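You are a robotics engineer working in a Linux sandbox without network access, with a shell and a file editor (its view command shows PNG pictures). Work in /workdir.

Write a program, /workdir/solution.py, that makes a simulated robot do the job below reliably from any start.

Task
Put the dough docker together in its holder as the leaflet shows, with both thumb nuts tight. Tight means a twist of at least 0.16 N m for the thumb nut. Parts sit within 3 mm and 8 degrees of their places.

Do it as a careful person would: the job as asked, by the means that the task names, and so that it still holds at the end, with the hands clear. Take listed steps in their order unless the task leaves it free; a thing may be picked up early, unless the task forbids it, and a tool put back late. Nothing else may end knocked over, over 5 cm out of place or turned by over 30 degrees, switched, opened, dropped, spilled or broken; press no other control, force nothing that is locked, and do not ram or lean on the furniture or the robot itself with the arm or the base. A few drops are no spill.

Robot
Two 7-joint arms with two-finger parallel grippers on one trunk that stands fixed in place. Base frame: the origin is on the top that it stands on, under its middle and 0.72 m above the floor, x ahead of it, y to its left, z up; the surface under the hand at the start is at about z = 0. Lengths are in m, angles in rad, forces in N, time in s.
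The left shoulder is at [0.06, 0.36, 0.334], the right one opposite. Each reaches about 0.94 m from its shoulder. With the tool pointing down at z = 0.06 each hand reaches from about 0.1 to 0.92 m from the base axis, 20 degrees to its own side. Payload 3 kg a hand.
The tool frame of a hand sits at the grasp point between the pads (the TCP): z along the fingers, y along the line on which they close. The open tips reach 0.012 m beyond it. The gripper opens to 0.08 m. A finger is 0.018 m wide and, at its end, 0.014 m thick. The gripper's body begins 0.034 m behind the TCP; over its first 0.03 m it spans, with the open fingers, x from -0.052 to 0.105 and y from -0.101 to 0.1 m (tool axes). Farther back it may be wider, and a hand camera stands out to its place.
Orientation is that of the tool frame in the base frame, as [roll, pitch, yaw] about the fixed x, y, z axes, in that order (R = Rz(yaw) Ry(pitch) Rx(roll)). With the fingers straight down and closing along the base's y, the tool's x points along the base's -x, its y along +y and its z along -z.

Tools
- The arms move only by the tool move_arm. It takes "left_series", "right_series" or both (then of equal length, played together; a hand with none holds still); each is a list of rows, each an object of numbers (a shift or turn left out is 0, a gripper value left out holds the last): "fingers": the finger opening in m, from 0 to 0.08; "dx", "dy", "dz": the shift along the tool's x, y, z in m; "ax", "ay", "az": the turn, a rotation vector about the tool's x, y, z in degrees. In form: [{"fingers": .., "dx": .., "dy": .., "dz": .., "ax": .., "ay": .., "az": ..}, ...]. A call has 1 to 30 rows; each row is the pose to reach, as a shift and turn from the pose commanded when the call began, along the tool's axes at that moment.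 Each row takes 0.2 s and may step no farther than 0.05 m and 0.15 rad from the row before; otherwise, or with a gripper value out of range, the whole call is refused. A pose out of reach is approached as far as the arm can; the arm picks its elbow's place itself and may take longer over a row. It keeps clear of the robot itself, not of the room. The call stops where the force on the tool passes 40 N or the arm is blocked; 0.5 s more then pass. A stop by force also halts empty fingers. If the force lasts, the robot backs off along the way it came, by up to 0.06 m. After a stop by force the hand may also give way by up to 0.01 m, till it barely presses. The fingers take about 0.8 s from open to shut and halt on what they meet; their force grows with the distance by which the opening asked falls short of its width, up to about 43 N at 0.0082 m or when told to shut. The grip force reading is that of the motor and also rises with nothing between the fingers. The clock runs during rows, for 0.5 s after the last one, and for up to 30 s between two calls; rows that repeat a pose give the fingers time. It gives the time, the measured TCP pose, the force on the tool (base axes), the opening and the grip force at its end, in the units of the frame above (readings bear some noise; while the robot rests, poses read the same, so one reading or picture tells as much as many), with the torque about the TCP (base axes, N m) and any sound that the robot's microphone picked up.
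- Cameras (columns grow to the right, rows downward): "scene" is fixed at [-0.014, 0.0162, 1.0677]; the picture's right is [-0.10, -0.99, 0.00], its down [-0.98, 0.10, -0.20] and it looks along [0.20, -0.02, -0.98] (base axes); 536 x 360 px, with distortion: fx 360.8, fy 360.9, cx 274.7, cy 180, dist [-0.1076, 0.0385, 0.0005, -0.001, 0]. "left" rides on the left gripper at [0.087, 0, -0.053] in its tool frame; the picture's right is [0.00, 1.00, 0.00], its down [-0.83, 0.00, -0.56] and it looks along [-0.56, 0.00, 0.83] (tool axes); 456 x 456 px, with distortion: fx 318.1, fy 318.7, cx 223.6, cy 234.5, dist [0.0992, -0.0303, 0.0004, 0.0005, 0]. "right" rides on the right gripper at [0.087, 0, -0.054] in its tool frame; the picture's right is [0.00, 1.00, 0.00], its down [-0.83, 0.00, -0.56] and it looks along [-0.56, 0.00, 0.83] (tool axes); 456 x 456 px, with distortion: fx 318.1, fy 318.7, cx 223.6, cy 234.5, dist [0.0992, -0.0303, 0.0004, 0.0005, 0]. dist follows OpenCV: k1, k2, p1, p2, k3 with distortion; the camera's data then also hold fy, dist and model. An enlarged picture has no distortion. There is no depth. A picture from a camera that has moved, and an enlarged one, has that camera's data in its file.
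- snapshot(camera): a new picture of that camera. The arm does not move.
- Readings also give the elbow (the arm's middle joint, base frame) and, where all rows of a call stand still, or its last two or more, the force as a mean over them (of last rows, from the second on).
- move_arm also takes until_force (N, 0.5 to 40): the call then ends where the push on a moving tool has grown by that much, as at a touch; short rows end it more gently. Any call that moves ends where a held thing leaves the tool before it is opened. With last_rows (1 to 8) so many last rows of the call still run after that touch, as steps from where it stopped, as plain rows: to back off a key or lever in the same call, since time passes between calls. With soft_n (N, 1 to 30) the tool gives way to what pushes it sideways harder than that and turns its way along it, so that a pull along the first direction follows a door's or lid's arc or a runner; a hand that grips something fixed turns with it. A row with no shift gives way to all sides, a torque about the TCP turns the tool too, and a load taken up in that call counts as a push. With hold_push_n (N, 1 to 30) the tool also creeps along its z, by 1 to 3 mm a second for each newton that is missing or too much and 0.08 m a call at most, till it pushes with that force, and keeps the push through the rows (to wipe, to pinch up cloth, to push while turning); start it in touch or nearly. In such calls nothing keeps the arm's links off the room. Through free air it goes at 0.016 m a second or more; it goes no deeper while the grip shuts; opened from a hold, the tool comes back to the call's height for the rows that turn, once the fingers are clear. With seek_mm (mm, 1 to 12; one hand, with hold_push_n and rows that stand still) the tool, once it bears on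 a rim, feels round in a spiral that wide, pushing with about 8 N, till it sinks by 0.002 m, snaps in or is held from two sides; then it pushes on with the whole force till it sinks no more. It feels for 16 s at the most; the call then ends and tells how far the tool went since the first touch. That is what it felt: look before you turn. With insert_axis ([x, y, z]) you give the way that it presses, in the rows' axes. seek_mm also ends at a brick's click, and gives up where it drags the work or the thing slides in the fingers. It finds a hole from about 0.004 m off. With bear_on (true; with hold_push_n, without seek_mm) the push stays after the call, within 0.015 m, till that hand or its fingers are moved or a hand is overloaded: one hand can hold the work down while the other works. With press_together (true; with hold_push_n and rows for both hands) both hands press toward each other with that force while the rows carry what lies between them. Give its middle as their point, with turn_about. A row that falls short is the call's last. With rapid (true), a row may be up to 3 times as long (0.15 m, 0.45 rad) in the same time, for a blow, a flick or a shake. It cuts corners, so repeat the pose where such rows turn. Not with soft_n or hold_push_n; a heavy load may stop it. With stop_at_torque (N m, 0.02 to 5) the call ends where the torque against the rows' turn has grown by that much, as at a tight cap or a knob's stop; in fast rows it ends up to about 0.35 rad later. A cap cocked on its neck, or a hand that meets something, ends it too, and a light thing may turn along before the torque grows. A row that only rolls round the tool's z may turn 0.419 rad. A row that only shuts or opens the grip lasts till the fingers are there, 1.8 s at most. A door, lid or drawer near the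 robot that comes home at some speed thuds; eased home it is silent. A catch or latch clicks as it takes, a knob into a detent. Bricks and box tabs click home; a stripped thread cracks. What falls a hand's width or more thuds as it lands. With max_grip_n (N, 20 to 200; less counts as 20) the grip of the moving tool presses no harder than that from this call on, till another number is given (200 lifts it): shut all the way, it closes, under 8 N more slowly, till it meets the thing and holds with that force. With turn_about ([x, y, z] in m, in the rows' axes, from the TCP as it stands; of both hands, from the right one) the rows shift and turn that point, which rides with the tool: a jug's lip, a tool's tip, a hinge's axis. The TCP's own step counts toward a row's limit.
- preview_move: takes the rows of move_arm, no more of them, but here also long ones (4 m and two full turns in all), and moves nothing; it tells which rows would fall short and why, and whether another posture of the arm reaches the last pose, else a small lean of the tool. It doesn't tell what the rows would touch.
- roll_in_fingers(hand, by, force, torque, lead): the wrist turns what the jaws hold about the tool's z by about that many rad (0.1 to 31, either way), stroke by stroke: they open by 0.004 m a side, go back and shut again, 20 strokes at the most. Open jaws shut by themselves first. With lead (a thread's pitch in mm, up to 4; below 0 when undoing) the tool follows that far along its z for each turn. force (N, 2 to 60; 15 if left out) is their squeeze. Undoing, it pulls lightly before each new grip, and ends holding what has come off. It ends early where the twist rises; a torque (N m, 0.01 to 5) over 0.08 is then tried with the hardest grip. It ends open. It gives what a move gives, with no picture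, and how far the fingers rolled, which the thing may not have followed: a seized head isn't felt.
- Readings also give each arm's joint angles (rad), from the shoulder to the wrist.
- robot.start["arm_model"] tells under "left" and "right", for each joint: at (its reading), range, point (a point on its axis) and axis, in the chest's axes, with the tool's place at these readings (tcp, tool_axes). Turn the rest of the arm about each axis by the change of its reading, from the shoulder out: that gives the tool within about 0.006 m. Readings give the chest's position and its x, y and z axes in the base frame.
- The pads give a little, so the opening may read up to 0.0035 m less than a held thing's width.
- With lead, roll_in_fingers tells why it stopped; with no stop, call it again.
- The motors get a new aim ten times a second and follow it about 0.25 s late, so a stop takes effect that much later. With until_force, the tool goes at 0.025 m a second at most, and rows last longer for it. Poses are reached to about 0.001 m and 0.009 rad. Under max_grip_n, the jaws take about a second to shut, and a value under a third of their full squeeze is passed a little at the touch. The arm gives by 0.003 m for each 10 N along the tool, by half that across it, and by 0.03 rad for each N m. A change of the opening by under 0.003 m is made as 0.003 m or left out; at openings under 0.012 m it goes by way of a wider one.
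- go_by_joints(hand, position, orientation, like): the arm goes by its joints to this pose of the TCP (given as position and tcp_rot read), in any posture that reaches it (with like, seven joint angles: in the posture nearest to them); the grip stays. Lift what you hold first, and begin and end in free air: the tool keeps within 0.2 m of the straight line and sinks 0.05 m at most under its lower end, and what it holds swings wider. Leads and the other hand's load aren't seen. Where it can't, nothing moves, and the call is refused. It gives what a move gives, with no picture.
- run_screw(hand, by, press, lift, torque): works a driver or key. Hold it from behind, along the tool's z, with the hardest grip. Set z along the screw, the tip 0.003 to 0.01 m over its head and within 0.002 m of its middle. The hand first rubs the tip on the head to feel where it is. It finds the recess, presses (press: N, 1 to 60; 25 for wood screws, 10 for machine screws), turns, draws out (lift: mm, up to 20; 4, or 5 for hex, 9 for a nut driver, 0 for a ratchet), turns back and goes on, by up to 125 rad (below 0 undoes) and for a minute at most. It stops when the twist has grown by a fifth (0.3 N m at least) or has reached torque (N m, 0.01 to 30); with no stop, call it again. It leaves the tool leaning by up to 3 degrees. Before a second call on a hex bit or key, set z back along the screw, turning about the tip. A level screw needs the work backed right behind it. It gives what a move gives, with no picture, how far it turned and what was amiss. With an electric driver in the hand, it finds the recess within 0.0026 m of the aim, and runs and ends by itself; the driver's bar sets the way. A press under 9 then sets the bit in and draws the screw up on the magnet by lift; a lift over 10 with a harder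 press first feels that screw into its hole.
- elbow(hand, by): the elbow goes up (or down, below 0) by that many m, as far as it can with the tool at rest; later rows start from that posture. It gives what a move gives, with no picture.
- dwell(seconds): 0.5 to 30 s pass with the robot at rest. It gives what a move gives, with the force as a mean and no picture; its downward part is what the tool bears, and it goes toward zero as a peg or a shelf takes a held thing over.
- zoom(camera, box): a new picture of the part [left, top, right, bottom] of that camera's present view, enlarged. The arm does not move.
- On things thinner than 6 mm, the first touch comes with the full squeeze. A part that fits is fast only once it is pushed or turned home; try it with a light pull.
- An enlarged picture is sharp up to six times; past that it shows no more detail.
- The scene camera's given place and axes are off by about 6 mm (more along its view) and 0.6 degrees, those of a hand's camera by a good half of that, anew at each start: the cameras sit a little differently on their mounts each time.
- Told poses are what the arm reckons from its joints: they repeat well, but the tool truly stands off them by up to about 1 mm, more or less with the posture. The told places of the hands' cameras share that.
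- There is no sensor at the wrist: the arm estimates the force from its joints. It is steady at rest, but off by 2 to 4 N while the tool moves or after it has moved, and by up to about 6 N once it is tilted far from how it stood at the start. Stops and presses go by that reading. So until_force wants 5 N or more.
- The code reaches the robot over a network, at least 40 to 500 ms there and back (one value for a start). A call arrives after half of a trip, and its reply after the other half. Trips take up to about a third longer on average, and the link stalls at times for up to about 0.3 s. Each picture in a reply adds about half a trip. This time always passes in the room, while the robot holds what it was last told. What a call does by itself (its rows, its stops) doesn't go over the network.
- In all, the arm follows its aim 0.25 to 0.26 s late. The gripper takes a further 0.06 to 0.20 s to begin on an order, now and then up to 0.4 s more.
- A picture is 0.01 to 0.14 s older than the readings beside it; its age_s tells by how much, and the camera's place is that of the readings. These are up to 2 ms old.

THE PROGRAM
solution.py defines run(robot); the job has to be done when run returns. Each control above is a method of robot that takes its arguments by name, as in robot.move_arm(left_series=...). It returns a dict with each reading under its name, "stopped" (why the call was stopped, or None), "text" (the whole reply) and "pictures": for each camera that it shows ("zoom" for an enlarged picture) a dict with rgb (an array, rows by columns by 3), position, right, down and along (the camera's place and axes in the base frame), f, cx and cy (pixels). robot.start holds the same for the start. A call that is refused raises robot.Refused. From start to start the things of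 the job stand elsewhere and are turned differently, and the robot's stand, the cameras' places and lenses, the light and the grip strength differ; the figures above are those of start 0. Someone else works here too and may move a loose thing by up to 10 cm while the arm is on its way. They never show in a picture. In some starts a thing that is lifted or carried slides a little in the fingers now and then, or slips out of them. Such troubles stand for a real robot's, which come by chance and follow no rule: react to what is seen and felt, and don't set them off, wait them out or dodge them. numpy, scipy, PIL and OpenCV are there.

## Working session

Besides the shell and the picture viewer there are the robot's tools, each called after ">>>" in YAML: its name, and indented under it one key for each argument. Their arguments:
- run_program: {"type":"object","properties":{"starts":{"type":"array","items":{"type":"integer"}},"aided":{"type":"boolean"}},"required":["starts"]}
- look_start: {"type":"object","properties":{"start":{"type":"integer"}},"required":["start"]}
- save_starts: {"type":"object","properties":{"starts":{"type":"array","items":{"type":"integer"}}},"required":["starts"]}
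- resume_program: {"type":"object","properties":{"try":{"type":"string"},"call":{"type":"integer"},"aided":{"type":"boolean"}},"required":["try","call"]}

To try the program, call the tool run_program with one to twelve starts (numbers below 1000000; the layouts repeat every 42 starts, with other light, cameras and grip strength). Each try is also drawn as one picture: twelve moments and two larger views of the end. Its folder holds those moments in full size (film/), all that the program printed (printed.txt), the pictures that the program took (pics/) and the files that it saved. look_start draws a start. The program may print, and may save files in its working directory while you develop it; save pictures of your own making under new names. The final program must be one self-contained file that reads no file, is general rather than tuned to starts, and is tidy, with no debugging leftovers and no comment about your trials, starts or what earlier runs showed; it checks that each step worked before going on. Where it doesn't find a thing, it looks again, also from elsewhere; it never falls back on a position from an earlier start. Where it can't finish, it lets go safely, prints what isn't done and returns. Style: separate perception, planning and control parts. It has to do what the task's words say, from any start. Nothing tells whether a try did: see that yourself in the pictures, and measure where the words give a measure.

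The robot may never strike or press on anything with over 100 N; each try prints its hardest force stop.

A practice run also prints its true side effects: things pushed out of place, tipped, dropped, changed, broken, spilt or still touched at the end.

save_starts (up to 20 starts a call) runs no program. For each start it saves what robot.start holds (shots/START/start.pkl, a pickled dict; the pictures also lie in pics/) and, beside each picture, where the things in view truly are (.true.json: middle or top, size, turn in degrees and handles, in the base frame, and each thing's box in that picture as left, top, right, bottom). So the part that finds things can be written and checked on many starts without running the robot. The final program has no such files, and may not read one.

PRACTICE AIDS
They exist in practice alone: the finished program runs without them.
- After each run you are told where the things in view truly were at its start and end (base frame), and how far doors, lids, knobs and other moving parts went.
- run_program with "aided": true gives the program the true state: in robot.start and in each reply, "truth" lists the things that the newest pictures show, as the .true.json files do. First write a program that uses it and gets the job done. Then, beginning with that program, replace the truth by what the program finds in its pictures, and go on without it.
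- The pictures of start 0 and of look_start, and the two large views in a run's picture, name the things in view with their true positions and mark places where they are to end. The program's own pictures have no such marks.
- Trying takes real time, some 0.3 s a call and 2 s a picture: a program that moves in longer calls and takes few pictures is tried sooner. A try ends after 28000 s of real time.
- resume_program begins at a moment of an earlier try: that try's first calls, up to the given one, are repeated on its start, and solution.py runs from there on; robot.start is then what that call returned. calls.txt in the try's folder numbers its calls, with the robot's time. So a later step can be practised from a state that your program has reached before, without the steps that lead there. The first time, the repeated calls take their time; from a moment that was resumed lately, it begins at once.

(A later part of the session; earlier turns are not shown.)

View /workdir/runs/037_start48/film.png

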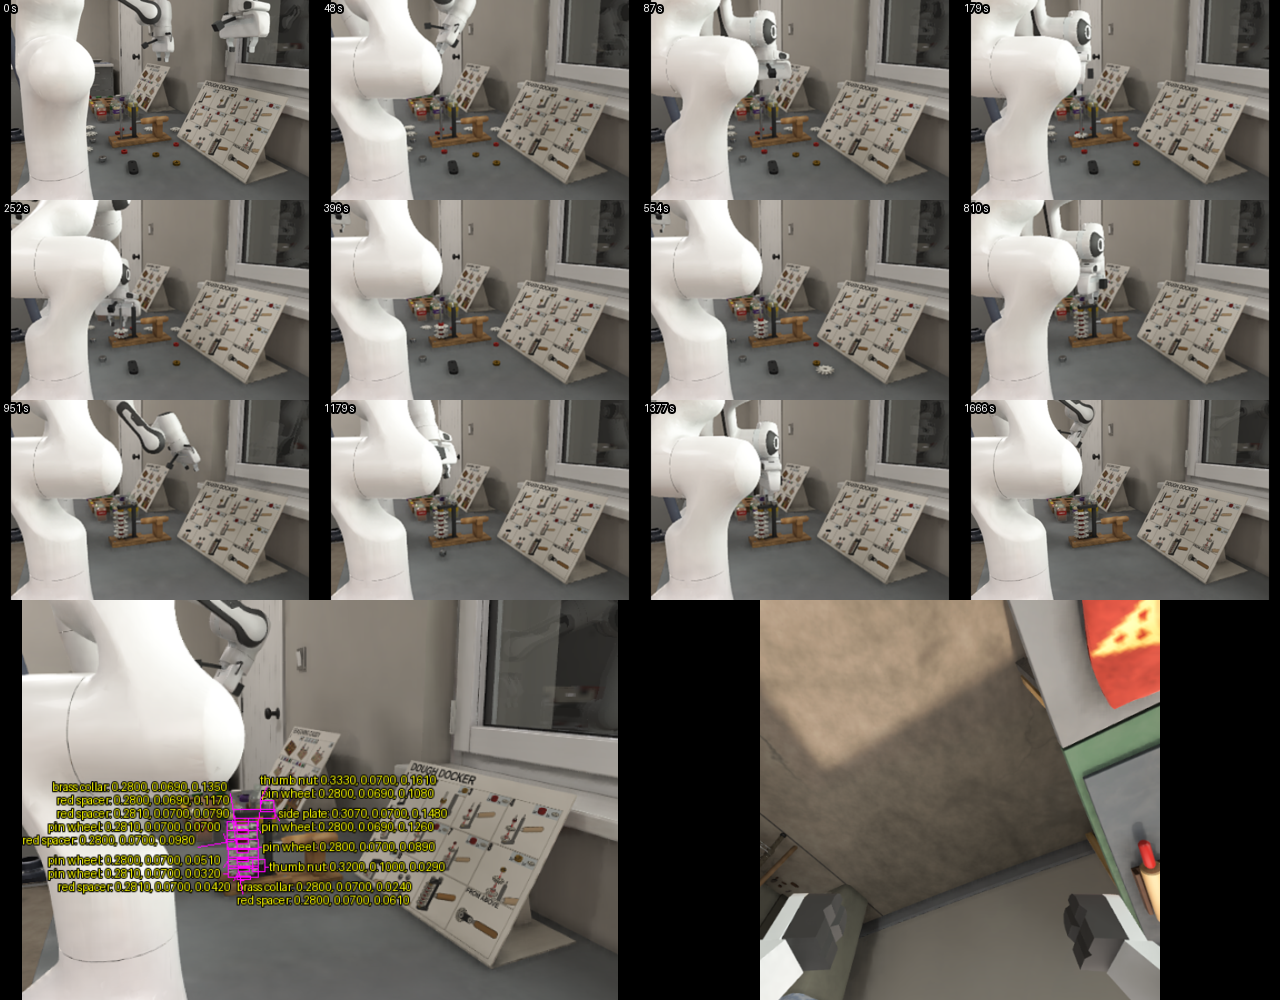

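```bash
cd /workdir && L=runs/037_start48/dev.log; sed -n '680,720p;843,958p' $L | cut -c1-200 | sed 's/ q \[[^]]*\]//'
```

```text
 728.4 >> put_on ['nut', 1]
 728.4 >> best_way []
 728.4 << best_way nut [174.1, 116.7, 16.0] y0.0 l0.0 -> right [174.1, 116.7, 17.0] h-0.0 t0.0 o38 w26 cost 0.00 None
 730.2 #465 move l [305.4, 70.7, 279.9] h-0.9 t-0.2 w79.9 F [0.8, 0.4, -1.8] Mz 0.12   
 732.5 #466 go_b l [496.6, 411.4, 345.2] h39.3 t0.2 w79.9 F [1.0, 0.8, -0.4] Mz 0.12   
 735.6 #467 go_b l [258.6, 752.9, 412.4] h79.3 t0.2 w79.9 F [0.9, -1.2, -2.7] Mz 0.11   
 737.9 #468 go_b l [-180.1, 774.8, 480.0] h120.2 t-0.1 w79.9 F [0.5, -0.1, -0.7] Mz 0.15   
 740.3 #469 go_b r [275.7, -743.5, 412.9] h-86.7 t0.2 w79.9 F [-0.3, -0.1, 1.1] Mz -0.11   
 743.4 #470 go_b r [499.7, -373.8, 344.7] h-52.9 t-0.2 w79.9 F [0.6, 0.4, 1.7] Mz 0.03   
 746.0 #471 go_b r [324.7, 52.5, 280.1] h-19.4 t-0.1 w79.9 F [0.4, 0.5, 1.5] Mz -0.05   
 748.1 #472 move r [174.6, 116.6, 280.5] h0.1 t0.1 w79.9 F [-0.1, 0.4, 1.3] Mz -0.02   
 753.7 #474 move r [174.7, 115.5, 46.9] h0.0 t-0.1 w38.0 F [-1.6, -0.3, 1.0] Mz 0.07   
 753.7 #475 fit nut 0.86 [174.3, 115.6, 17.1] y-1.5 l0.2 d [-0.2, -0.2, 17.1]
 755.9 #476 move r [173.7, 115.2, 17.7] h0.0 t-0.1 w38.0 F [-0.9, 0.0, 2.3] Mz -0.01 {'until_force': 8}  
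 757.4 #477 move r [173.7, 115.2, 17.8] h0.0 t-0.1 w25.0 F [-0.8, 0.0, 2.3] Mz -0.01   
 759.4 #478 move r [174.1, 115.2, 279.6] h0.1 t0.0 w25.0 F [-0.9, -0.6, 1.6] Mz -0.06   
 760.9 #479 move r [324.6, 51.2, 279.4] h-19.1 t0.1 w25.0 F [0.1, 0.0, 2.3] Mz 0.02   
 762.1 #480 go_b r [320.1, 70.5, 280.1] h-0.5 t0.1 w25.0 F [-1.8, -0.5, 1.6] Mz 0.1   
 762.1 #481 fit Frame 0.72 [279.8, 70.4, 163.7] y-1.1 l0.0 d [0.2, -0.6, 0.0]
 762.1 >> measure_held []
 762.1 #482 fit nut 0.81 [320.4, 70.4, 279.1] y-2.1 l0.1 d [-0.3, -0.1, -0.3]
 762.1 << measure_held [-0.3 -0.1  1. ] [ 0.001 -0.001 -1.   ]
 764.8 #483 move r [331.9, 69.4, 195.7] h-0.5 t0.1 w25.0 F [-2.4, -0.3, 1.6] Mz 0.09   
 764.8 >> measure_held []
 764.8 #484 fit nut 0.83 [332.1, 69.2, 194.6] y-2.6 l0.2 d [-0.1, -0.1, -0.1]
 764.8 << measure_held [-0.2 -0.2  1.1] [ 0.002 -0.001 -1.   ]
 765.7 #485 move r [331.0, 70.0, 185.8] h-1.0 t0.1 w25.0 F [-1.2, 0.2, 2.1] Mz 0.03   
 765.7 >> lower []
 766.5 #486 move r [332.0, 69.8, 183.7] h-1.5 t0.1 w25.0 F [-1.7, -0.6, 1.5] Mz -0.02 {'until_force': 8}  
 767.2 #487 move r [331.8, 69.7, 182.2] h-1.0 t0.3 w25.0 F [-1.2, -0.2, 0.9] Mz -0.05   
 768.5 #488 move r [332.2, 70.1, 176.2] h-1.0 t0.1 w25.0 F [-1.9, -1.1, 2.4] Mz 0.22 {'until_force': 8} stopped in row 2 (right hand): the force on the to
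 768.5 << lower True trim [0. 0. 0.]
 769.4 #489 move r [331.9, 69.7, 176.1] h-1.0 t0.1 w38.0 F [-1.9, 0.0, 1.3] Mz -0.04   
 771.5 #490 move r [330.8, 69.8, 213.1] h-1.0 t0.1 w79.9 F [-1.1, 0.4, 1.8] Mz -0.02   
 771.5 #491 fit nut 0.88 [331.9, 69.6, 176.0] y3.3 l0.3 d [0.1, 0.2, -0.8]
 771.5 #491 fit nut 0.87 [332.1, 69.6, 175.8] y3.3 l0.2 d [0.3, 0.2, 0.5]
 771.5 #491 fit nut 0.86 [332.3, 69.6, 175.6] y3.0 l0.1 d [0.5, 0.2, 1.8]
 771.5 << put_on 
 771.5 >> tighten []
 773.9 #492 move r [331.8, 70.0, 177.2] h-1.1 t-0.3 w36.0 F [-1.1, 0.3, 2.2] Mz -0.01   
 776.7 #493 move r [331.8, 70.3, 177.3] h-111.7 t0.1 w36.0 F [-1.9, -0.5, 2.5] Mz 0.0   
 890.4 >> put_on ['nut', 0]
 890.4 >> best_way []
 890.4 << best_way nut [182.5, -68.6, 16.0] y0.1 l0.0 -> left [184.4, -68.6, 18.8] h-0.0 t14.0 o38 w26 cost 0.71 None
 892.4 #590 move r [332.8, 69.9, 279.9] h-149.3 t0.0 w35.8 F [-1.9, -0.2, 1.5] Mz -0.07   
 894.8 #591 go_b r [499.6, -371.7, 345.1] h100.4 t0.8 w35.8 F [-1.5, 1.3, 3.6] Mz -0.07   
 897.1 #592 go_b r [275.9, -743.2, 412.3] h-9.8 t0.9 w35.8 F [0.9, -0.6, 2.9] Mz 0.04   
 899.4 #593 go_b r [-180.7, -775.3, 479.5] h-120.1 t0.1 w35.8 F [-0.2, 0.1, 2.2] Mz 0.01   
 901.8 #594 go_b l [311.6, 721.7, 412.1] h78.9 t3.4 w79.9 F [1.5, 1.5, -0.8] Mz 0.01   
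 905.0 #595 go_b l [494.9, 293.5, 344.6] h39.1 t9.1 w79.9 F [0.8, 2.1, -1.6] Mz -0.02   
 907.3 #596 go_b l [196.9, -67.9, 279.6] h0.1 t14.0 w79.9 F [1.4, 0.4, -1.1] Mz 0.19   
 912.7 #598 move l [192.6, -68.0, 49.4] h-0.3 t14.0 w37.1 F [1.2, 0.4, -0.7] Mz 0.11   
 912.7 #599 fit nut 0.74 [183.5, -67.0, 17.1] y2.9 l0.3 d [-0.2, 0.9, 17.1]
 914.8 #600 move l [185.7, -67.3, 19.3] h0.2 t14.0 w37.1 F [0.3, 0.4, -0.3] Mz 0.17 {'until_force': 8}  
 916.6 #601 move l [186.0, -66.6, 19.4] h0.2 t14.0 w25.4 F [-0.4, 0.5, -1.2] Mz 0.17   
 919.3 #602 move l [199.3, -67.3, 279.8] h0.2 t14.0 w25.4 F [-0.4, 1.0, -4.0] Mz 0.08   
 920.6 #603 go_b l [339.1, 69.6, 279.7] h-1.2 t13.8 w25.4 F [-0.2, 1.4, -0.7] Mz 0.11   
 920.6 #604 fit Frame 0.41 [279.1, 71.5, 163.3] y-0.8 l0.5 d [-0.7, 1.1, -0.0]
 920.6 #605 fit Frame 0.46 [288.4, 87.6, 163.3] y-1.1 l0.1 d [8.6, 17.2, -0.0]
 920.6 >> measure_held []
 920.6 #606 fit nut 0.73 [336.1, 69.6, 277.6] y-3.0 l0.4 d [-0.4, -0.1, 0.2]
 920.6 << measure_held [ 2.4 -0.1  2.8] [ 0.232  0.004 -0.973]
 923.6 #607 move l [291.1, 87.1, 196.2] h-1.2 t13.5 w25.4 F [1.5, 0.7, -1.1] Mz 0.33   
 923.6 >> measure_held []
 923.6 #608 fit nut 0.74 [288.6, 87.7, 194.1] y-7.7 l0.1 d [0.5, 0.6, 0.1]
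 923.6 << measure_held [1.9 0.5 2.6] [ 0.233  0.005 -0.973]
 924.5 #609 move l [291.5, 86.9, 186.7] h-1.2 t13.5 w25.4 F [0.8, -0.7, 0.2] Mz 0.19   
 924.5 >> lower []
 925.3 #610 move l [290.2, 86.1, 183.9] h-1.2 t13.5 w25.4 F [1.2, 1.6, -0.5] Mz 0.22 {'until_force': 8}  
 926.0 #611 move l [291.0, 87.3, 183.5] h-0.7 t13.0 w25.4 F [0.7, 0.5, -2.1] Mz 0.23   
 927.2 #612 move l [291.2, 87.1, 173.5] h-1.3 t13.6 w25.4 F [0.0, 0.6, -2.9] Mz 0.18 {'until_force': 8}  
 927.2 << lower True trim [0. 0. 0.]
 928.2 #613 move l [291.3, 87.1, 173.4] h-1.2 t13.6 w38.3 F [0.2, 1.0, -1.8] Mz 0.17   heard: thud
 929.6 #614 move l [290.7, 87.3, 213.9] h-1.2 t13.4 w79.9 F [1.7, 0.7, -1.3] Mz 0.1   
 929.6 #615 fit nut 0.06 [288.7, 89.1, 173.5] y-0.8 l0.2 d [0.3, 1.5, 0.0]
 929.6 #615 fit nut 0.08 [290.5, 89.0, 171.6] y-1.6 l0.7 d [2.0, 1.3, -0.3]
 929.6 #615 fit nut 0.08 [287.8, 89.1, 175.1] y-1.6 l0.6 d [-0.6, 1.5, 0.2]
 931.0 #616 move l [291.1, 87.4, 279.8] h-1.2 t13.5 w79.9 F [1.5, 0.5, -2.4] Mz 0.16   
 932.7 #617 go_b l [253.8, 71.7, 279.5] h23.9 t0.1 w79.9 F [-0.6, 0.9, -1.1] Mz 0.11   
 932.7 #618 fit nut 0.01 [287.5, 87.9, 171.9] y-1.1 l0.1 d [-0.9, 0.3, -0.1]
 932.7 #618 fit nut 0.00 [286.5, 87.4, 173.4] y-1.1 l0.1 d [-1.9, -0.3, -0.0]
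 932.7 #618 fit nut 0.01 [285.7, 86.8, 174.8] y-1.2 l0.2 d [-2.7, -0.8, -0.2]
 934.9 #619 go_b l [254.9, 103.9, 280.1] h-26.2 t0.1 w79.9 F [0.2, -0.7, -1.2] Mz 0.07   
 934.9 #620 fit nut 0.10 [287.9, 88.0, 172.1] y-1.0 l0.1 d [-0.5, 0.4, 0.2]
 934.9 #620 fit nut 0.10 [287.0, 88.4, 173.7] y-1.0 l0.2 d [-1.4, 0.8, 0.3]
 934.9 #620 fit nut 0.11 [286.1, 88.7, 175.1] y-1.3 l0.2 d [-2.3, 1.1, 0.1]
 934.9 >> search ['nut']
 937.5 #622 go_b l [267.6, 219.0, 360.0] h-0.0 t30.0 w79.9 F [1.3, -0.8, -0.3] Mz 0.14   
 938.4 #624 move l [312.7, 220.1, 359.6] h-0.1 t30.1 w79.9 F [-1.2, 1.1, -1.7] Mz 0.32   
 939.5 #626 move l [266.7, 264.4, 359.6] h0.1 t29.7 w79.9 F [3.1, -0.4, -1.7] Mz 0.2   
 943.3 #628 go_b l [489.7, 219.8, 375.8] h0.0 t15.1 w79.9 F [1.8, 0.6, -2.7] Mz 0.18   
 944.2 #630 move l [533.8, 219.3, 375.0] h0.1 t14.9 w79.9 F [0.6, 0.9, -1.1] Mz 0.08   
 945.3 #632 move l [489.0, 265.1, 375.0] h0.2 t14.9 w79.9 F [1.2, 0.8, -0.5] Mz 0.08   
 945.3 << search 
 945.3 >> best_way []
 945.3 << best_way nut [691.9, 183.3, 16.0] y0.0 l0.0 -> left [687.9, 207.3, 19.9] h-0.0 t-30.0 o80 w26 cost 5.49 None
 951.5 #634 go_b l [658.7, 207.2, 280.0] h-0.2 t-30.0 w79.9 F [-0.1, 1.4, -3.1] Mz -0.15   
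 956.4 #636 move l [671.1, 207.1, 49.4] h-0.0 t-30.0 w79.9 F [-0.9, -1.2, -2.1] Mz 0.01   
 956.4 #637 fit nut 0.65 [690.9, 184.1, 16.7] y0.8 l0.3 d [-1.0, 0.8, 16.7]
 959.0 #638 move l [686.5, 207.7, 20.8] h-0.0 t-30.0 w79.9 F [0.2, -0.3, -1.0] Mz -0.03 {'until_force': 8}  
 962.1 #639 move l [686.2, 207.2, 20.5] h0.2 t-29.8 w24.7 F [-0.4, 0.3, -2.4] Mz -0.01   
 962.1 >> put_down []
 970.1 #640 move l [657.3, 207.4, 280.8] h0.2 t-29.8 w24.7 F [0.5, -0.1, -2.4] Mz -0.12   
 971.1 #641 move l [617.1, 207.1, 290.0] h0.2 t-29.8 w24.7 F [1.2, 0.4, -1.8] Mz -0.13   
 977.0 #642 go_b l [367.2, -110.0, 279.8] h120.0 t-30.1 w24.7 F [1.7, 1.1, -0.8] Mz 0.3   
 981.8 #643 move l [358.2, -95.1, 40.6] h119.9 t-29.9 w24.7 F [1.5, -0.7, -0.8] Mz 0.21   
 983.8 #644 move l [352.0, -85.2, 20.7] h120.1 t-29.8 w24.7 F [1.8, -0.5, 0.9] Mz 0.27 {'until_force': 6} stopped in row 6 (left hand): the force on the t
 984.8 #645 move l [352.0, -85.2, 20.6] h120.1 t-29.8 w37.6 F [2.2, -0.4, 0.6] Mz 0.27   
 986.9 #646 move l [367.6, -110.0, 280.8] h120.0 t-30.0 w37.6 F [1.2, 0.4, -1.8] Mz 0.17   
 986.9 << put_down 
 986.9 >> best_way []
 986.9 << best_way nut [349.8, -81.2, 16.0] y120.7 l0.0 -> right [349.8, -81.2, 17.0] h-0.0 t0.0 o38 w26 cost 0.14 None
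 990.7 #647 go_b l [499.5, 375.7, 355.3] h-121.5 t-9.6 w37.6 F [0.1, -0.7, -1.6] Mz 0.1   
 993.3 #648 go_b l [273.3, 744.4, 422.5] h0.7 t6.1 w37.6 F [-0.4, 0.9, -2.5] Mz 0.05   
 996.3 #649 go_b l [-180.0, 776.5, 479.8] h120.1 t-0.0 w37.6 F [-0.2, -1.6, -1.0] Mz 0.08   
 997.5 #650 move r [-180.4, -775.9, 479.6] h-120.0 t0.1 w79.7 F [-1.0, 0.7, 2.8] Mz 0.04   
1000.0 #651 go_b r [244.4, -759.1, 411.9] h-79.9 t0.0 w79.7 F [-1.4, -0.9, 3.1] Mz -0.06   
1002.4 #652 go_b r [492.4, -440.4, 344.4] h-39.8 t0.0 w79.7 F [-1.3, -0.9, 1.3] Mz -0.09   
1004.6 #653 go_b r [349.6, -81.1, 279.3] h-0.1 t-0.1 w79.7 F [-0.5, 0.0, 1.4] Mz -0.03   
1010.0 #655 move r [350.4, -82.0, 47.3] h0.2 t0.1 w37.8 F [-1.9, -1.3, 3.6] Mz 0.09   
1010.0 #656 fit nut 0.91 [350.5, -82.8, 17.2] y0.7 l0.1 d [-0.3, -0.8, 17.2]
1012.2 #657 move r [350.6, -83.1, 18.2] h0.2 t0.1 w37.8 F [-0.7, -0.5, 2.5] Mz -0.05 {'until_force': 8}  
1013.8 #658 move r [350.8, -83.5, 18.0] h-0.4 t0.1 w24.8 F [-0.2, 0.3, 2.1] Mz -0.03   
1015.7 #659 move r [349.9, -83.1, 279.8] h-0.3 t0.1 w24.8 F [-1.6, -0.3, 0.1] Mz -0.1   
1017.3 #660 go_b r [328.4, 87.3, 279.6] h-0.9 t0.3 w24.8 F [-1.9, 0.5, 0.8] Mz -0.05   
1017.3 #661 fit Frame 0.38 [287.7, 90.5, 163.6] y-1.1 l0.1 d [-0.7, 2.9, -0.0]
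1017.3 #662 fit Frame 0.64 [306.0, 93.8, 163.7] y-1.1 l0.3 d [17.6, 6.1, 0.0]
1017.3 >> measure_held []
1017.3 #663 fit nut 0.79 [328.7, 87.0, 278.8] y1.2 l0.4 d [0.6, -0.3, 0.0]
1017.3 << measure_held [-0.3 -0.3  0.8] [ 0.007  0.002 -1.   ]
1020.0 #664 move r [305.8, 94.6, 196.4] h-1.0 t0.1 w24.8 F [-1.0, -0.9, 2.4] Mz 0.01   
1020.0 >> measure_held []
1020.0 #665 fit nut 0.80 [305.6, 94.1, 195.3] y1.9 l0.1 d [-0.5, -0.2, -0.2]
1020.0 << measure_held [ 0.2 -0.5  1.1] [ 0.004  0.001 -1.   ]
1020.9 #666 move r [306.5, 93.3, 184.3] h-1.5 t0.1 w24.8 F [-1.5, -0.4, 1.7] Mz 0.04   
1020.9 >> lower []
1021.7 #667 move r [305.8, 94.5, 184.0] h-0.9 t0.5 w24.8 F [-1.5, -0.2, 1.8] Mz -0.02 {'until_force': 8}  
1022.5 #668 move r [306.8, 94.0, 183.0] h-1.0 t0.1 w24.8 F [-1.1, 0.7, 1.5] Mz 0.01   
1023.2 #669 move r [305.4, 94.8, 182.9] h-1.0 t0.3 w24.8 F [-1.4, 0.8, 1.8] Mz 0.03   
1024.0 #670 move r [306.4, 94.2, 183.7] h-1.0 t0.1 w24.8 F [-0.9, -0.4, 0.7] Mz -0.01   
1025.3 #671 move r [306.3, 94.5, 172.5] h-1.4 t0.4 w24.8 F [-0.2, 0.0, 2.3] Mz -0.02 {'until_force': 8}  
1025.3 << lower True trim [0. 0. 0.]
1026.5 #672 move r [306.4, 94.5, 171.7] h-1.4 t0.4 w37.8 F [0.1, -0.3, 2.4] Mz -0.06   heard: thud
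1027.9 #673 move r [306.2, 94.1, 214.4] h-1.3 t0.4 w79.7 F [-0.6, -0.3, 1.8] Mz -0.16   
1027.9 #674 fit nut 0.04 [305.8, 91.8, 172.2] y-1.4 l0.6 d [-0.2, -2.0, -0.1]
1027.9 #674 fit nut 0.01 [305.1, 92.0, 174.2] y-1.2 l0.9 d [-0.9, -1.7, 0.4]
1027.9 #674 fit nut 0.02 [304.0, 92.1, 175.3] y-0.7 l1.4 d [-2.0, -1.7, 0.1]
1029.4 #675 move r [306.2, 93.7, 279.6] h-1.3 t0.4 w79.7 F [-1.3, -0.5, 2.8] Mz -0.15   
1030.7 #676 go_b r [271.4, 78.3, 279.9] h24.0 t0.2 w79.7 F [-0.3, 1.4, 2.1] Mz -0.23   
1030.7 #677 fit nut 0.05 [304.1, 93.9, 174.0] y-0.8 l0.4 d [-1.9, 0.1, 0.2]
1030.7 #677 fit nut 0.04 [304.1, 94.0, 172.4] y-1.2 l0.3 d [-1.9, 0.2, 0.1]
1030.7 #677 fit nut 0.04 [304.7, 93.3, 176.8] y-1.3 l0.3 d [-1.3, -0.4, 0.0]
1032.9 #678 go_b r [272.3, 110.3, 279.4] h-26.4 t-0.2 w79.7 F [-1.5, -0.7, 0.8] Mz -0.03   
1032.9 #679 fit nut 0.02 [306.7, 96.0, 171.9] y-1.4 l0.4 d [0.7, 2.2, -0.4]
1032.9 #679 fit nut 0.03 [305.5, 96.3, 173.4] y-1.5 l0.2 d [-0.5, 2.6, -0.4]
1032.9 #679 fit nut 0.01 [305.3, 94.7, 175.4] y-1.5 l0.7 d [-0.7, 1.0, 0.1]
1032.9 >> search ['nut']
```

```bash
cd /workdir && python3 - <<'EOF'
import cv2,numpy as np
ims=[cv2.resize(cv2.imread(f'runs/037_start48/v/{n:04d}.jpg'),(456,456)) for n in (481,604,605,661,662)]
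ims.append(np.zeros_like(ims[0]))
cv2.imwrite('/tmp/a.png',np.vstack([np.hstack(ims[:3]),np.hstack(ims[3:])]))
EOF
sed -n 1,110p src/b_models.py; sed -n 130,217p src/b_models.py
```

```text
# ======================================================================================
# Perception: the shapes of the things
# ======================================================================================

def circle(radius, z, x=0.0, start=0.0, stop=2 * np.pi):
    """Points and tangents along a level circle or arc (mm)."""
    count = int((32 if radius < 4.2 else 48 if radius < 7.5 else 80) * (stop - start) / (2 * np.pi) + 0.5)
    a = start + (np.arange(count) + 0.5) * (stop - start) / count
    points = np.c_[x + radius * np.cos(a), radius * np.sin(a), np.full(count, z)]
    return points, np.c_[-np.sin(a), np.cos(a), np.zeros(count)]


def segment(start, stop, step=0.8):
    """Points and tangents along a straight edge (mm)."""
    start, stop = np.array(start, float), np.array(stop, float)
    length = np.linalg.norm(stop - start)
    count = max(2, int(length / step))
    points = start + np.outer((np.arange(count) + 0.5) / count, stop - start)
    return points, np.tile((stop - start) / length, (count, 1))


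def flanks(start, stop, radii, eye, step=0.8):
    """The two outline edges of a cylinder or slim cone as seen from `eye` (mm)."""
    start, stop = np.array(start, float), np.array(stop, float)
    side = np.cross(stop - start, eye - start)
    side /= np.linalg.norm(side) + 1e-9
    return [segment(start + s * radii[0] * side, stop + s * radii[1] * side, step) for s in (-1, 1)]


class Shape:
    """A solid that tells which of its edges an eye sees. Its own figures are in mm.

    It looks the same after a turn by `period` about its z axis, or after any turn if that is 0,
    and upside down too if it is `reversible`. Seen from above, a part covers all within `reach`
    of its x axis from `-half` to `half`.
    """
    yaws, period, reversible, half = (0.0,), 0.0, False, 0.0
    usual_score = 0.9

    @property
    def reach(self):
        return self.radius

    def curves(self, eye):
        raise NotImplementedError

    def contains(self, points):
        raise NotImplementedError

    def edges(self, eye):
        """Points (m) and tangents of the edges in sight of `eye` (m), in the shape's frame."""
        eye = np.asarray(eye) / MM
        points, tangents = (np.vstack(part) for part in zip(*self.curves(eye)))
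        towards = eye - points
        towards /= np.linalg.norm(towards, axis=1, keepdims=True)
        probes = points[:, None] + np.geomspace(0.6, 50, 22)[:, None] * towards[:, None]
        seen = ~self.contains(probes).any(axis=1)
        return points[seen] * MM, tangents[seen]


def in_tube(points, inner, outer, low, high, x=0.0, slack=0.15):
    radius, z = np.hypot(points[..., 0] - x, points[..., 1]), points[..., 2]
    return (radius > inner + slack) & (radius < outer - slack) & (z > low + slack) & (z < high - slack)


class Ring(Shape):
    """A chamfered ring. As with every part, the origin is the middle of its upper face."""
    reversible = True

    def __init__(self, radius, height, bore=5.5, mouth=1.0, bevel=0.5):
        self.radius, self.height, self.bore, self.mouth, self.bevel = radius, height, bore, mouth, bevel

    def curves(self, eye):
        r, h, b = self.radius, self.height, self.bevel
        return [circle(self.bore + self.mouth, 0), circle(self.bore, -self.mouth),
                circle(self.bore, self.mouth - h), circle(r - b, 0), circle(r, -b), circle(r, b - h),
                *flanks((0, 0, -b), (0, 0, b - h), (r, r), eye)]

    def contains(self, points):
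        depth = -points[..., 2]
        inner = self.bore + np.maximum(0, self.mouth - depth)
        outer = self.radius - np.maximum(0, self.bevel - depth)
        return in_tube(points, inner, outer, -self.height, 0)


class Wheel(Ring):
    """A hub with twelve pins, the first along x."""
    PITCH = np.pi / 6
    reach = 29.0
    PIN_RADII = (3.5, 1.7)
    yaws, period = np.arange(0, 30, 6) * DEG, PITCH
    usual_score = 0.76

    def curves(self, eye):
        r = self.radius
        found = [circle(self.bore, -self.mouth), circle(self.bore, -self.mouth),
                 circle(self.bore, self.mouth - self.height), circle(r - self.bevel, 0), circle(r, -self.bevel)]
        middle = np.array([0, 0, -self.height / 2])
        for a in np.arange(12) * self.PITCH:
            out = np.array([np.cos(a), np.sin(a), 0])
            found += flanks(middle + (r + 1) * out, middle + (self.reach - 1) * out, self.PIN_RADII, eye, 1.3)
        return found

    def contains(self, points):
        radius = np.hypot(points[..., 0], points[..., 1])
        off = wrap(np.arctan2(points[..., 1], points[..., 0]), self.PITCH)
        along = radius * np.cos(off)
        beside = np.hypot(radius * np.sin(off), points[..., 2] + self.height / 2)
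        return in_tube(points, self.bore, np.where(points[..., 2] > -self.head, self.face, self.neck), -self.height, 0)


STUD_SPAN = 52.0
THREAD_LEAD = 1 * MM


class Plate(Shape):
    """The side plate, its two holes along x."""
    radius, height, bore, half = 14.0, 9.0, 3.55, STUD_SPAN / 2
    yaws, period, reversible = np.arange(0, 180, 7.5) * DEG, np.pi, True

    def curves(self, eye):
        r, found = self.radius, []
        for s in (-1, 1):
            found += [circle(self.bore, 0, s * self.half)] * 2
            for z in (0, -self.height):
                found += [circle(r, z, s * self.half, -s * np.pi / 2, -s * np.pi / 2 + np.pi),
                          segment((-self.half, s * r, z), (self.half, s * r, z), 1.5)]
        return found

    def contains(self, points):
        x, y, z = np.abs(points[..., 0]), points[..., 1], points[..., 2]
        body = np.hypot(np.maximum(0, x - self.half), y) < self.radius - 0.15
        return body & (np.hypot(x - self.half, y) > self.bore + 0.15) & (z < -0.15) & (z > 0.15 - self.height)


class Stud(Shape):
    """The upper end of the axle or of the bridge post; the origin is the tip of its thread."""
    LENGTH = 19.0

    def __init__(self, radius, bevel, bare):
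        self.radius, self.bevel, self.bare = radius, bevel, bare

    def curves(self, eye):
        r, top, b = self.radius, -self.LENGTH, self.bevel
        found = [circle(2, 0), circle(2, 0), *flanks((0, 0, 0), (0, 0, -2), (2, 3), eye, 0.5),
                 *flanks((0, 0, -2), (0, 0, max(top, -self.bare)), (3, 3), eye, 0.6)]
        if self.bare > self.LENGTH:
            found += [circle(3, top + 0.3), circle(r - b, top), circle(r, top - b)]
        if self.bare > self.LENGTH + 3:
            found += flanks((0, 0, top - b), (0, 0, -self.bare), (r, r), eye)
        return found

    def contains(self, points):
        z = points[..., 2]
        shaft = self.radius - np.maximum(0, z + self.LENGTH + self.bevel)
        outer = np.where(z > -self.LENGTH, np.minimum(2.9, 2 - z / 2), shaft)
        return in_tube(points, -1, outer, -150, 0)


class Frame(Shape):
    """The tops of the axle and the bridge post; the origin is the axle's tip, x points to the handle.

    `bare` tells how far below their tips the two stand free.
    """

    def __init__(self, bare=(45.0, 40.0)):
        both = ((Stud(5.0, 0.6, bare[0]), np.zeros(3)), (Stud(9.0, 0.0, bare[1]), np.array([STUD_SPAN, 0, 0])))
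        self.studs = [(stud, at) for stud, at in both if stud.bare > 0]

    def curves(self, eye):
        return [(points + at, tangents) for stud, at in self.studs for points, tangents in stud.curves(eye - at)]

    def contains(self, points):
        return np.any([stud.contains(points - at) for stud, at in self.studs], axis=0)


SHAPES = {"collar": Ring(12.5, 9.0), "spacer": Ring(11.0, 10.0), "wheel": Wheel(19.0, 9.0),
          "plate": Plate(), "nut": Nut()}


def middle_of(shape, pose):
    return pose @ (-shape.height / 2 * MM * UP)


def half_rise(shape, pose):
    """How far a part at this pose reaches above and below its middle."""
    return (shape.height / 2 * abs(pose.R[2, 2]) + shape.reach * np.sin(pose.lean)
            + shape.half * abs(pose.R[2, 0])) * MM


def placed(shape, middle, R):
    """The pose of a part that has its middle at this point."""
    return Pose(middle + R[:, 2] * shape.height / 2 * MM, R)


def turned_over(shape, pose):
```

View /tmp/a.png

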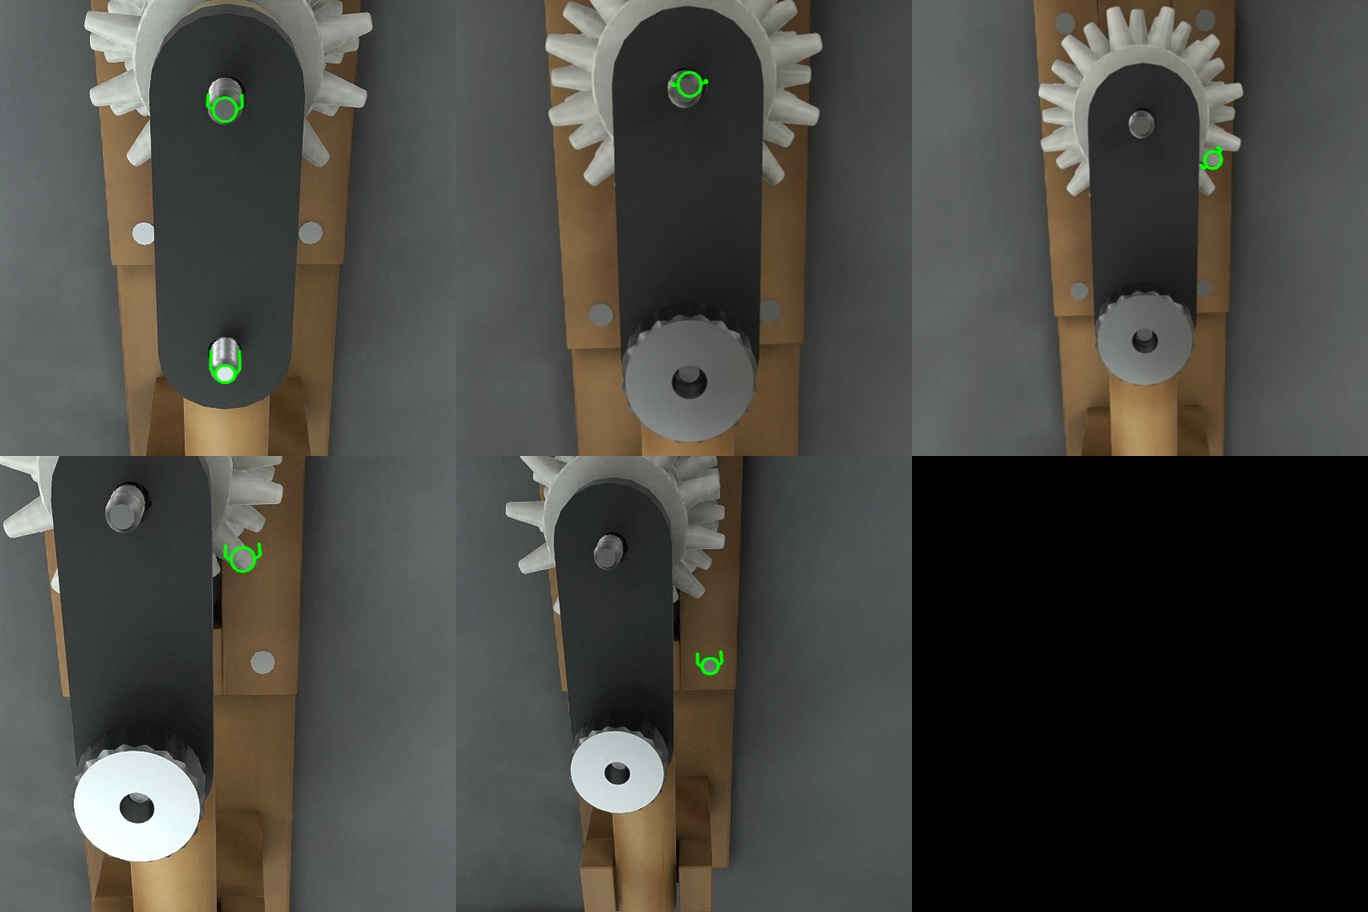

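```bash
cd /workdir && cat src/c_vision.py
```

```text
# ======================================================================================
# Perception: pictures, and fitting a shape to one
# ======================================================================================

class View:
    """An undistorted picture of a hand camera; `mount` corrects the camera's told pose."""

    def __init__(self, picture, mount):
        self.image = np.sqrt(np.asarray(picture["rgb"], np.float32) / 255 + 0.01)
        self.f = float(picture["f"])
        self.centre = np.array([picture["cx"], picture["cy"]], float)
        u, _, v = np.linalg.svd(np.c_[picture["right"], picture["down"], picture["along"]])
        self.told = Pose(picture["position"], u @ v)
        self.camera = self.told @ mount
        self.size = np.array(self.image.shape[1::-1])
        self._slopes = {}

    def shrunk(self, times):
        """The same view with coarser pixels."""
        view = copy(self)
        view.image = cv2.resize(self.image, None, fx=1 / times, fy=1 / times, interpolation=cv2.INTER_AREA)
        view.f, view.centre, view.size = self.f / times, (self.centre + 0.5) / times - 0.5, self.size // times
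        view._slopes = {}
        return view

    def project(self, points, camera=None):
        local = (camera or self.camera).inverse() @ points
        return self.centre + self.f * local[..., :2] / np.maximum(local[..., 2:], 1e-3)

    def pixel_size(self, point):
        return (self.camera.inverse() @ point)[2] / self.f

    def inside(self, pixels, border=2):
        return np.all((pixels >= border) & (pixels <= self.size - 1 - border), axis=-1)

    def rays(self, pixels):
        flat = (np.asarray(pixels, float) - self.centre) / self.f
        return np.concatenate([flat, np.ones_like(flat[..., :1])], axis=-1) @ self.camera.R.T

    def on_level(self, pixels, z):
        """Where the sight lines of pixels meet the level plane at height z."""
        rays = self.rays(pixels)
        return self.camera.t + rays * (z - self.camera.t[2]) / rays[..., 2:]

    def plane_map(self, z):
        """The homography from (x, y) on the level plane at height z to pixels."""
        lens = np.array([[self.f, 0, self.centre[0]], [0, self.f, self.centre[1]], [0, 0, 1]])
        world = self.camera.inverse()
        return lens @ np.c_[world.R[:, :2], world @ (z * UP)]

    @cached_property
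    def tints(self):
        """Redness, blueness and brightness of each pixel as logarithms, against those of the grey top."""
        logs = 2 * np.log(cv2.GaussianBlur(self.image, (0, 0), 0.7))
        tints = np.dstack([logs[..., 0] - logs[..., 1], logs[..., 2] - logs[..., 1], logs.mean(axis=2)])
        some = tints[::4, ::4].reshape(-1, 3)
        chroma = np.hypot(some[:, 0], some[:, 1])
        return tints - np.median(some[chroma <= np.quantile(chroma, 0.7)], axis=0)

    def slopes(self, blur):
        if blur not in self._slopes:
            self._slopes[blur] = Slopes(self.image, blur)
        return self._slopes[blur]


def sample(image, pixels):
    pixels = np.asarray(pixels, np.float32).reshape(len(pixels), -1, 2)
    return cv2.remap(image, pixels, None, cv2.INTER_LINEAR, borderMode=cv2.BORDER_CONSTANT)


class Slopes:
    """The colour gradients of a picture.

    `field` holds each pixel's edge direction as a doubled angle, near unit length on any clear
    edge and near zero in grain, so that it depends on neither light nor the sign of the contrast.
    """

    def __init__(self, image, blur, valid=None):
        smooth = cv2.GaussianBlur(image, (0, 0), blur)
        self.dx, self.dy = (cv2.Scharr(smooth, cv2.CV_32F, *order, scale=blur / 32) for order in ((1, 0), (0, 1)))
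        xx, yy, xy = ((a * b).sum(axis=2) for a, b in ((self.dx, self.dx), (self.dy, self.dy), (self.dx, self.dy)))
        energy = xx + yy
        self.grain = 8 * float(np.quantile(energy if valid is None else energy[valid], 0.3)) + 2e-5
        self.field = np.dstack([xx - yy, 2 * xy]) / (energy + self.grain)[..., None]

    def agreement(self, pixels, normals):
        """How well the picture's edges run like a model's: 1 at best, about 0 by chance."""
        return (sample(self.field, pixels)[:, 0] * doubled(normals)).sum(axis=1)

    def nearest_edges(self, pixels, normals, reach):
        """For each point, the offset of the likeliest edge along its normal, and a weight."""
        steps = np.arange(-np.ceil(reach) - 1, np.ceil(reach) + 2)
        probes = pixels[:, None] + steps[:, None] * normals[:, None]
        dx, dy = sample(self.dx, probes), sample(self.dy, probes)
        nx, ny = normals[:, 0, None, None], normals[:, 1, None, None]
        across, along = ((dx * nx + dy * ny) ** 2).sum(axis=2), ((dy * nx - dx * ny) ** 2).sum(axis=2)
        before, here, after = (np.sqrt(across[:, i:len(steps) - 2 + i]) for i in range(3))
        clear = (across / (across + 4 * along + self.grain))[:, 1:-1] * ((here >= before) & (here > after))
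        best = np.argmax(clear * here ** 0.3 * np.exp(-0.5 * (steps[1:-1] / (0.6 * reach)) ** 2), axis=1)
        before, here, after, weight = (a[np.arange(len(best)), best] for a in (before, here, after, clear))
        fraction = 0.5 * (after - before) / np.maximum(2 * here - before - after, 1e-9)
        return steps[1:-1][best] + np.clip(fraction, -0.5, 0.5), weight


def doubled(normals):
    return np.c_[normals[:, 0] ** 2 - normals[:, 1] ** 2, 2 * normals[:, 0] * normals[:, 1]]


def outline(view, shape, pose):
    """The shape's edge points in the picture: their places in space, pixels and unit normals."""
    if shape.reversible and (view.camera.t - middle_of(shape, pose)) @ pose.R[:, 2] < 0:
        pose = turned_over(shape, pose)
    points, tangents = shape.edges(pose.inverse() @ view.camera.t)
    points, tangents = pose @ points, tangents @ pose.R.T
    pixels = view.project(points)
    along = view.project(points + 1e-4 * tangents) - pixels
    normals = along[:, ::-1] * (-1, 1) / (np.linalg.norm(along, axis=1, keepdims=True) + 1e-12)
    return points, pixels, normals


def match_map(field, pixels, normals, anchor):
    """The mean agreement of an outline, for its anchor put on each pixel of an edge field."""
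    offsets = pixels - anchor
    low = np.minimum(np.floor(offsets.min(axis=0)), 0).astype(int)
    size = np.maximum(np.floor(offsets.max(axis=0)), 0).astype(int) - low + 2
    corner = np.floor(offsets).astype(int)
    part = offsets - corner
    kernel = np.zeros((size[1], size[0], 2), np.float32)
    for step in ((0, 0), (0, 1), (1, 0), (1, 1)):
        share = np.prod(np.where(step, part, 1 - part), axis=1, keepdims=True)
        column, row = (corner + step - low).T
        np.add.at(kernel, (row, column), share * doubled(normals) / len(pixels))
    return sum(cv2.filter2D(np.ascontiguousarray(field[..., i]), -1, kernel[..., i], anchor=tuple((-low).tolist()),
                            borderType=cv2.BORDER_CONSTANT) for i in range(2))


@dataclass
class Fit:
    pose: Pose
    score: float


def fit_score(view, shape, pose, blur=1.5):
    _, pixels, normals = outline(view, shape, pose)
    return float(view.slopes(blur).agreement(pixels, normals).mean())


def refine(view, shape, pose, prior, spread, reaches=(6, 4, 3, 2, 2), blur=1.5):
    """Draws a pose onto the picture's edges; `spread` (3 shifts, 3 turns) ties it to `prior`."""
    for reach in reaches:
        points, pixels, normals = outline(view, shape, pose)
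        offsets, weights = view.slopes(blur).nearest_edges(pixels, normals, reach)
        weights = weights * view.inside(pixels, reach + 2) * 40 / len(points)
        moves = [np.broadcast_to(axis, points.shape) for axis in np.eye(3)]
        moves += [np.cross(axis, points - pose.t) for axis in np.eye(3)]
        jacobian = np.array([((view.project(points + 1e-5 * m) - pixels) * normals).sum(axis=1)
                             for m in moves]).T / 1e-5
        drift = np.r_[pose.t - prior.t, turn_vector(pose.R @ prior.R.T)]
        stiffness = np.diag(np.asarray(spread, float) ** -2)
        step = np.zeros(6)
        for _ in range(4):
            trust = weights / (1 + ((offsets - jacobian @ step) / (0.35 * reach)) ** 2)
            weighted = jacobian.T * trust
            step = np.linalg.solve(weighted @ jacobian + stiffness, weighted @ offsets - stiffness @ drift)
        pose = pose.turned(step[3:]).shifted(step[:3])
    return Fit(pose, fit_score(view, shape, pose, blur))


def locate(view, shape, guesses, radius, spread, tries=3):
    """The best fit of a shape within `radius` (level, as seen) of any of the guessed poses."""
    pixel = view.pixel_size(guesses[0].t)
    shrink = int(np.clip(round(0.25 * MM / pixel), 1, 3))
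    field = Slopes(cv2.resize(view.image, None, fx=1 / shrink, fy=1 / shrink, interpolation=cv2.INTER_AREA), 1.0).field
    grid = np.dstack(np.meshgrid(np.arange(field.shape[1]), np.arange(field.shape[0]))) * shrink + (shrink - 1) / 2
    starts = []
    for guess in guesses:
        _, pixels, normals = outline(view, shape, guess)
        anchor = view.project(guess.t)
        scores = match_map(field, pixels / shrink, normals, anchor / shrink)
        scores[np.linalg.norm(grid - anchor, axis=2) > radius / pixel + shrink] = -1
        peaks = (scores == cv2.dilate(scores, np.ones((3, 3), np.uint8))) & (scores > max(0.75 * scores.max(), -1))
        starts += [(score, guess, spot) for score, spot in zip(scores[peaks], grid[peaks])]
    fits = [Fit(guesses[0], -1.0)]
    for _, guess, spot in sorted(starts, key=lambda start: -start[0])[:tries]:
        moved = Pose(view.on_level(spot, guess.t[2]), guess.R)
        fits.append(refine(view, shape, moved, moved, spread))
    return max(fits, key=lambda fit: fit.score)


def find_frame(view, shape, guess, rough):
    """A fit of the frame near a guess that is good or `rough`; its score is that of the stud that fits worse."""
    yaws = np.arange(-12, 13, 3) * DEG if rough else (0.0,)
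    for radius in (0.025, 0.012) if rough else (0.012,):
        middle = guess @ np.array([STUD_SPAN * MM / 2, 0, 0])
        guesses = [guess.turned(yaw * UP, middle) for yaw in yaws]
        guess = locate(view, shape, guesses, radius, (0.01, 0.01, 0.004, 0.02, 0.02, 0.1)).pose
    return Fit(guess, min(fit_score(view, stud, guess @ Pose(at * MM)) for stud, at in shape.studs))


def calibrate(views, frames):
    """The mount of a camera and the frame's pose, from single fits of the frame in several views."""
    marks = np.array([[x, 0, z] for x in (0, STUD_SPAN) for z in (0, -Stud.LENGTH)]) * MM
    seen = [view.project(frame @ marks) for view, frame in zip(views, frames)]

    def poses(x):
        return Pose(x[:3], turn(x[3:6])), frames[0].turned(x[9:]).shifted(x[6:9])

    def misses(x):
        mount, frame = poses(x)
        off = [(view.project(frame @ marks, view.told @ mount) - pixels).ravel() * view.pixel_size(frame.t) / (0.2 * MM)
               for view, pixels in zip(views, seen)]
        return np.concatenate(off + [x[:3] / (4 * MM), x[3:6] / (0.4 * DEG)])

    solved = least_squares(misses, np.zeros(12), loss="soft_l1", x_scale=1e-3)
    return *poses(solved.x), 0.2 * MM * float(np.median(np.abs(solved.fun[:-6])))
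```

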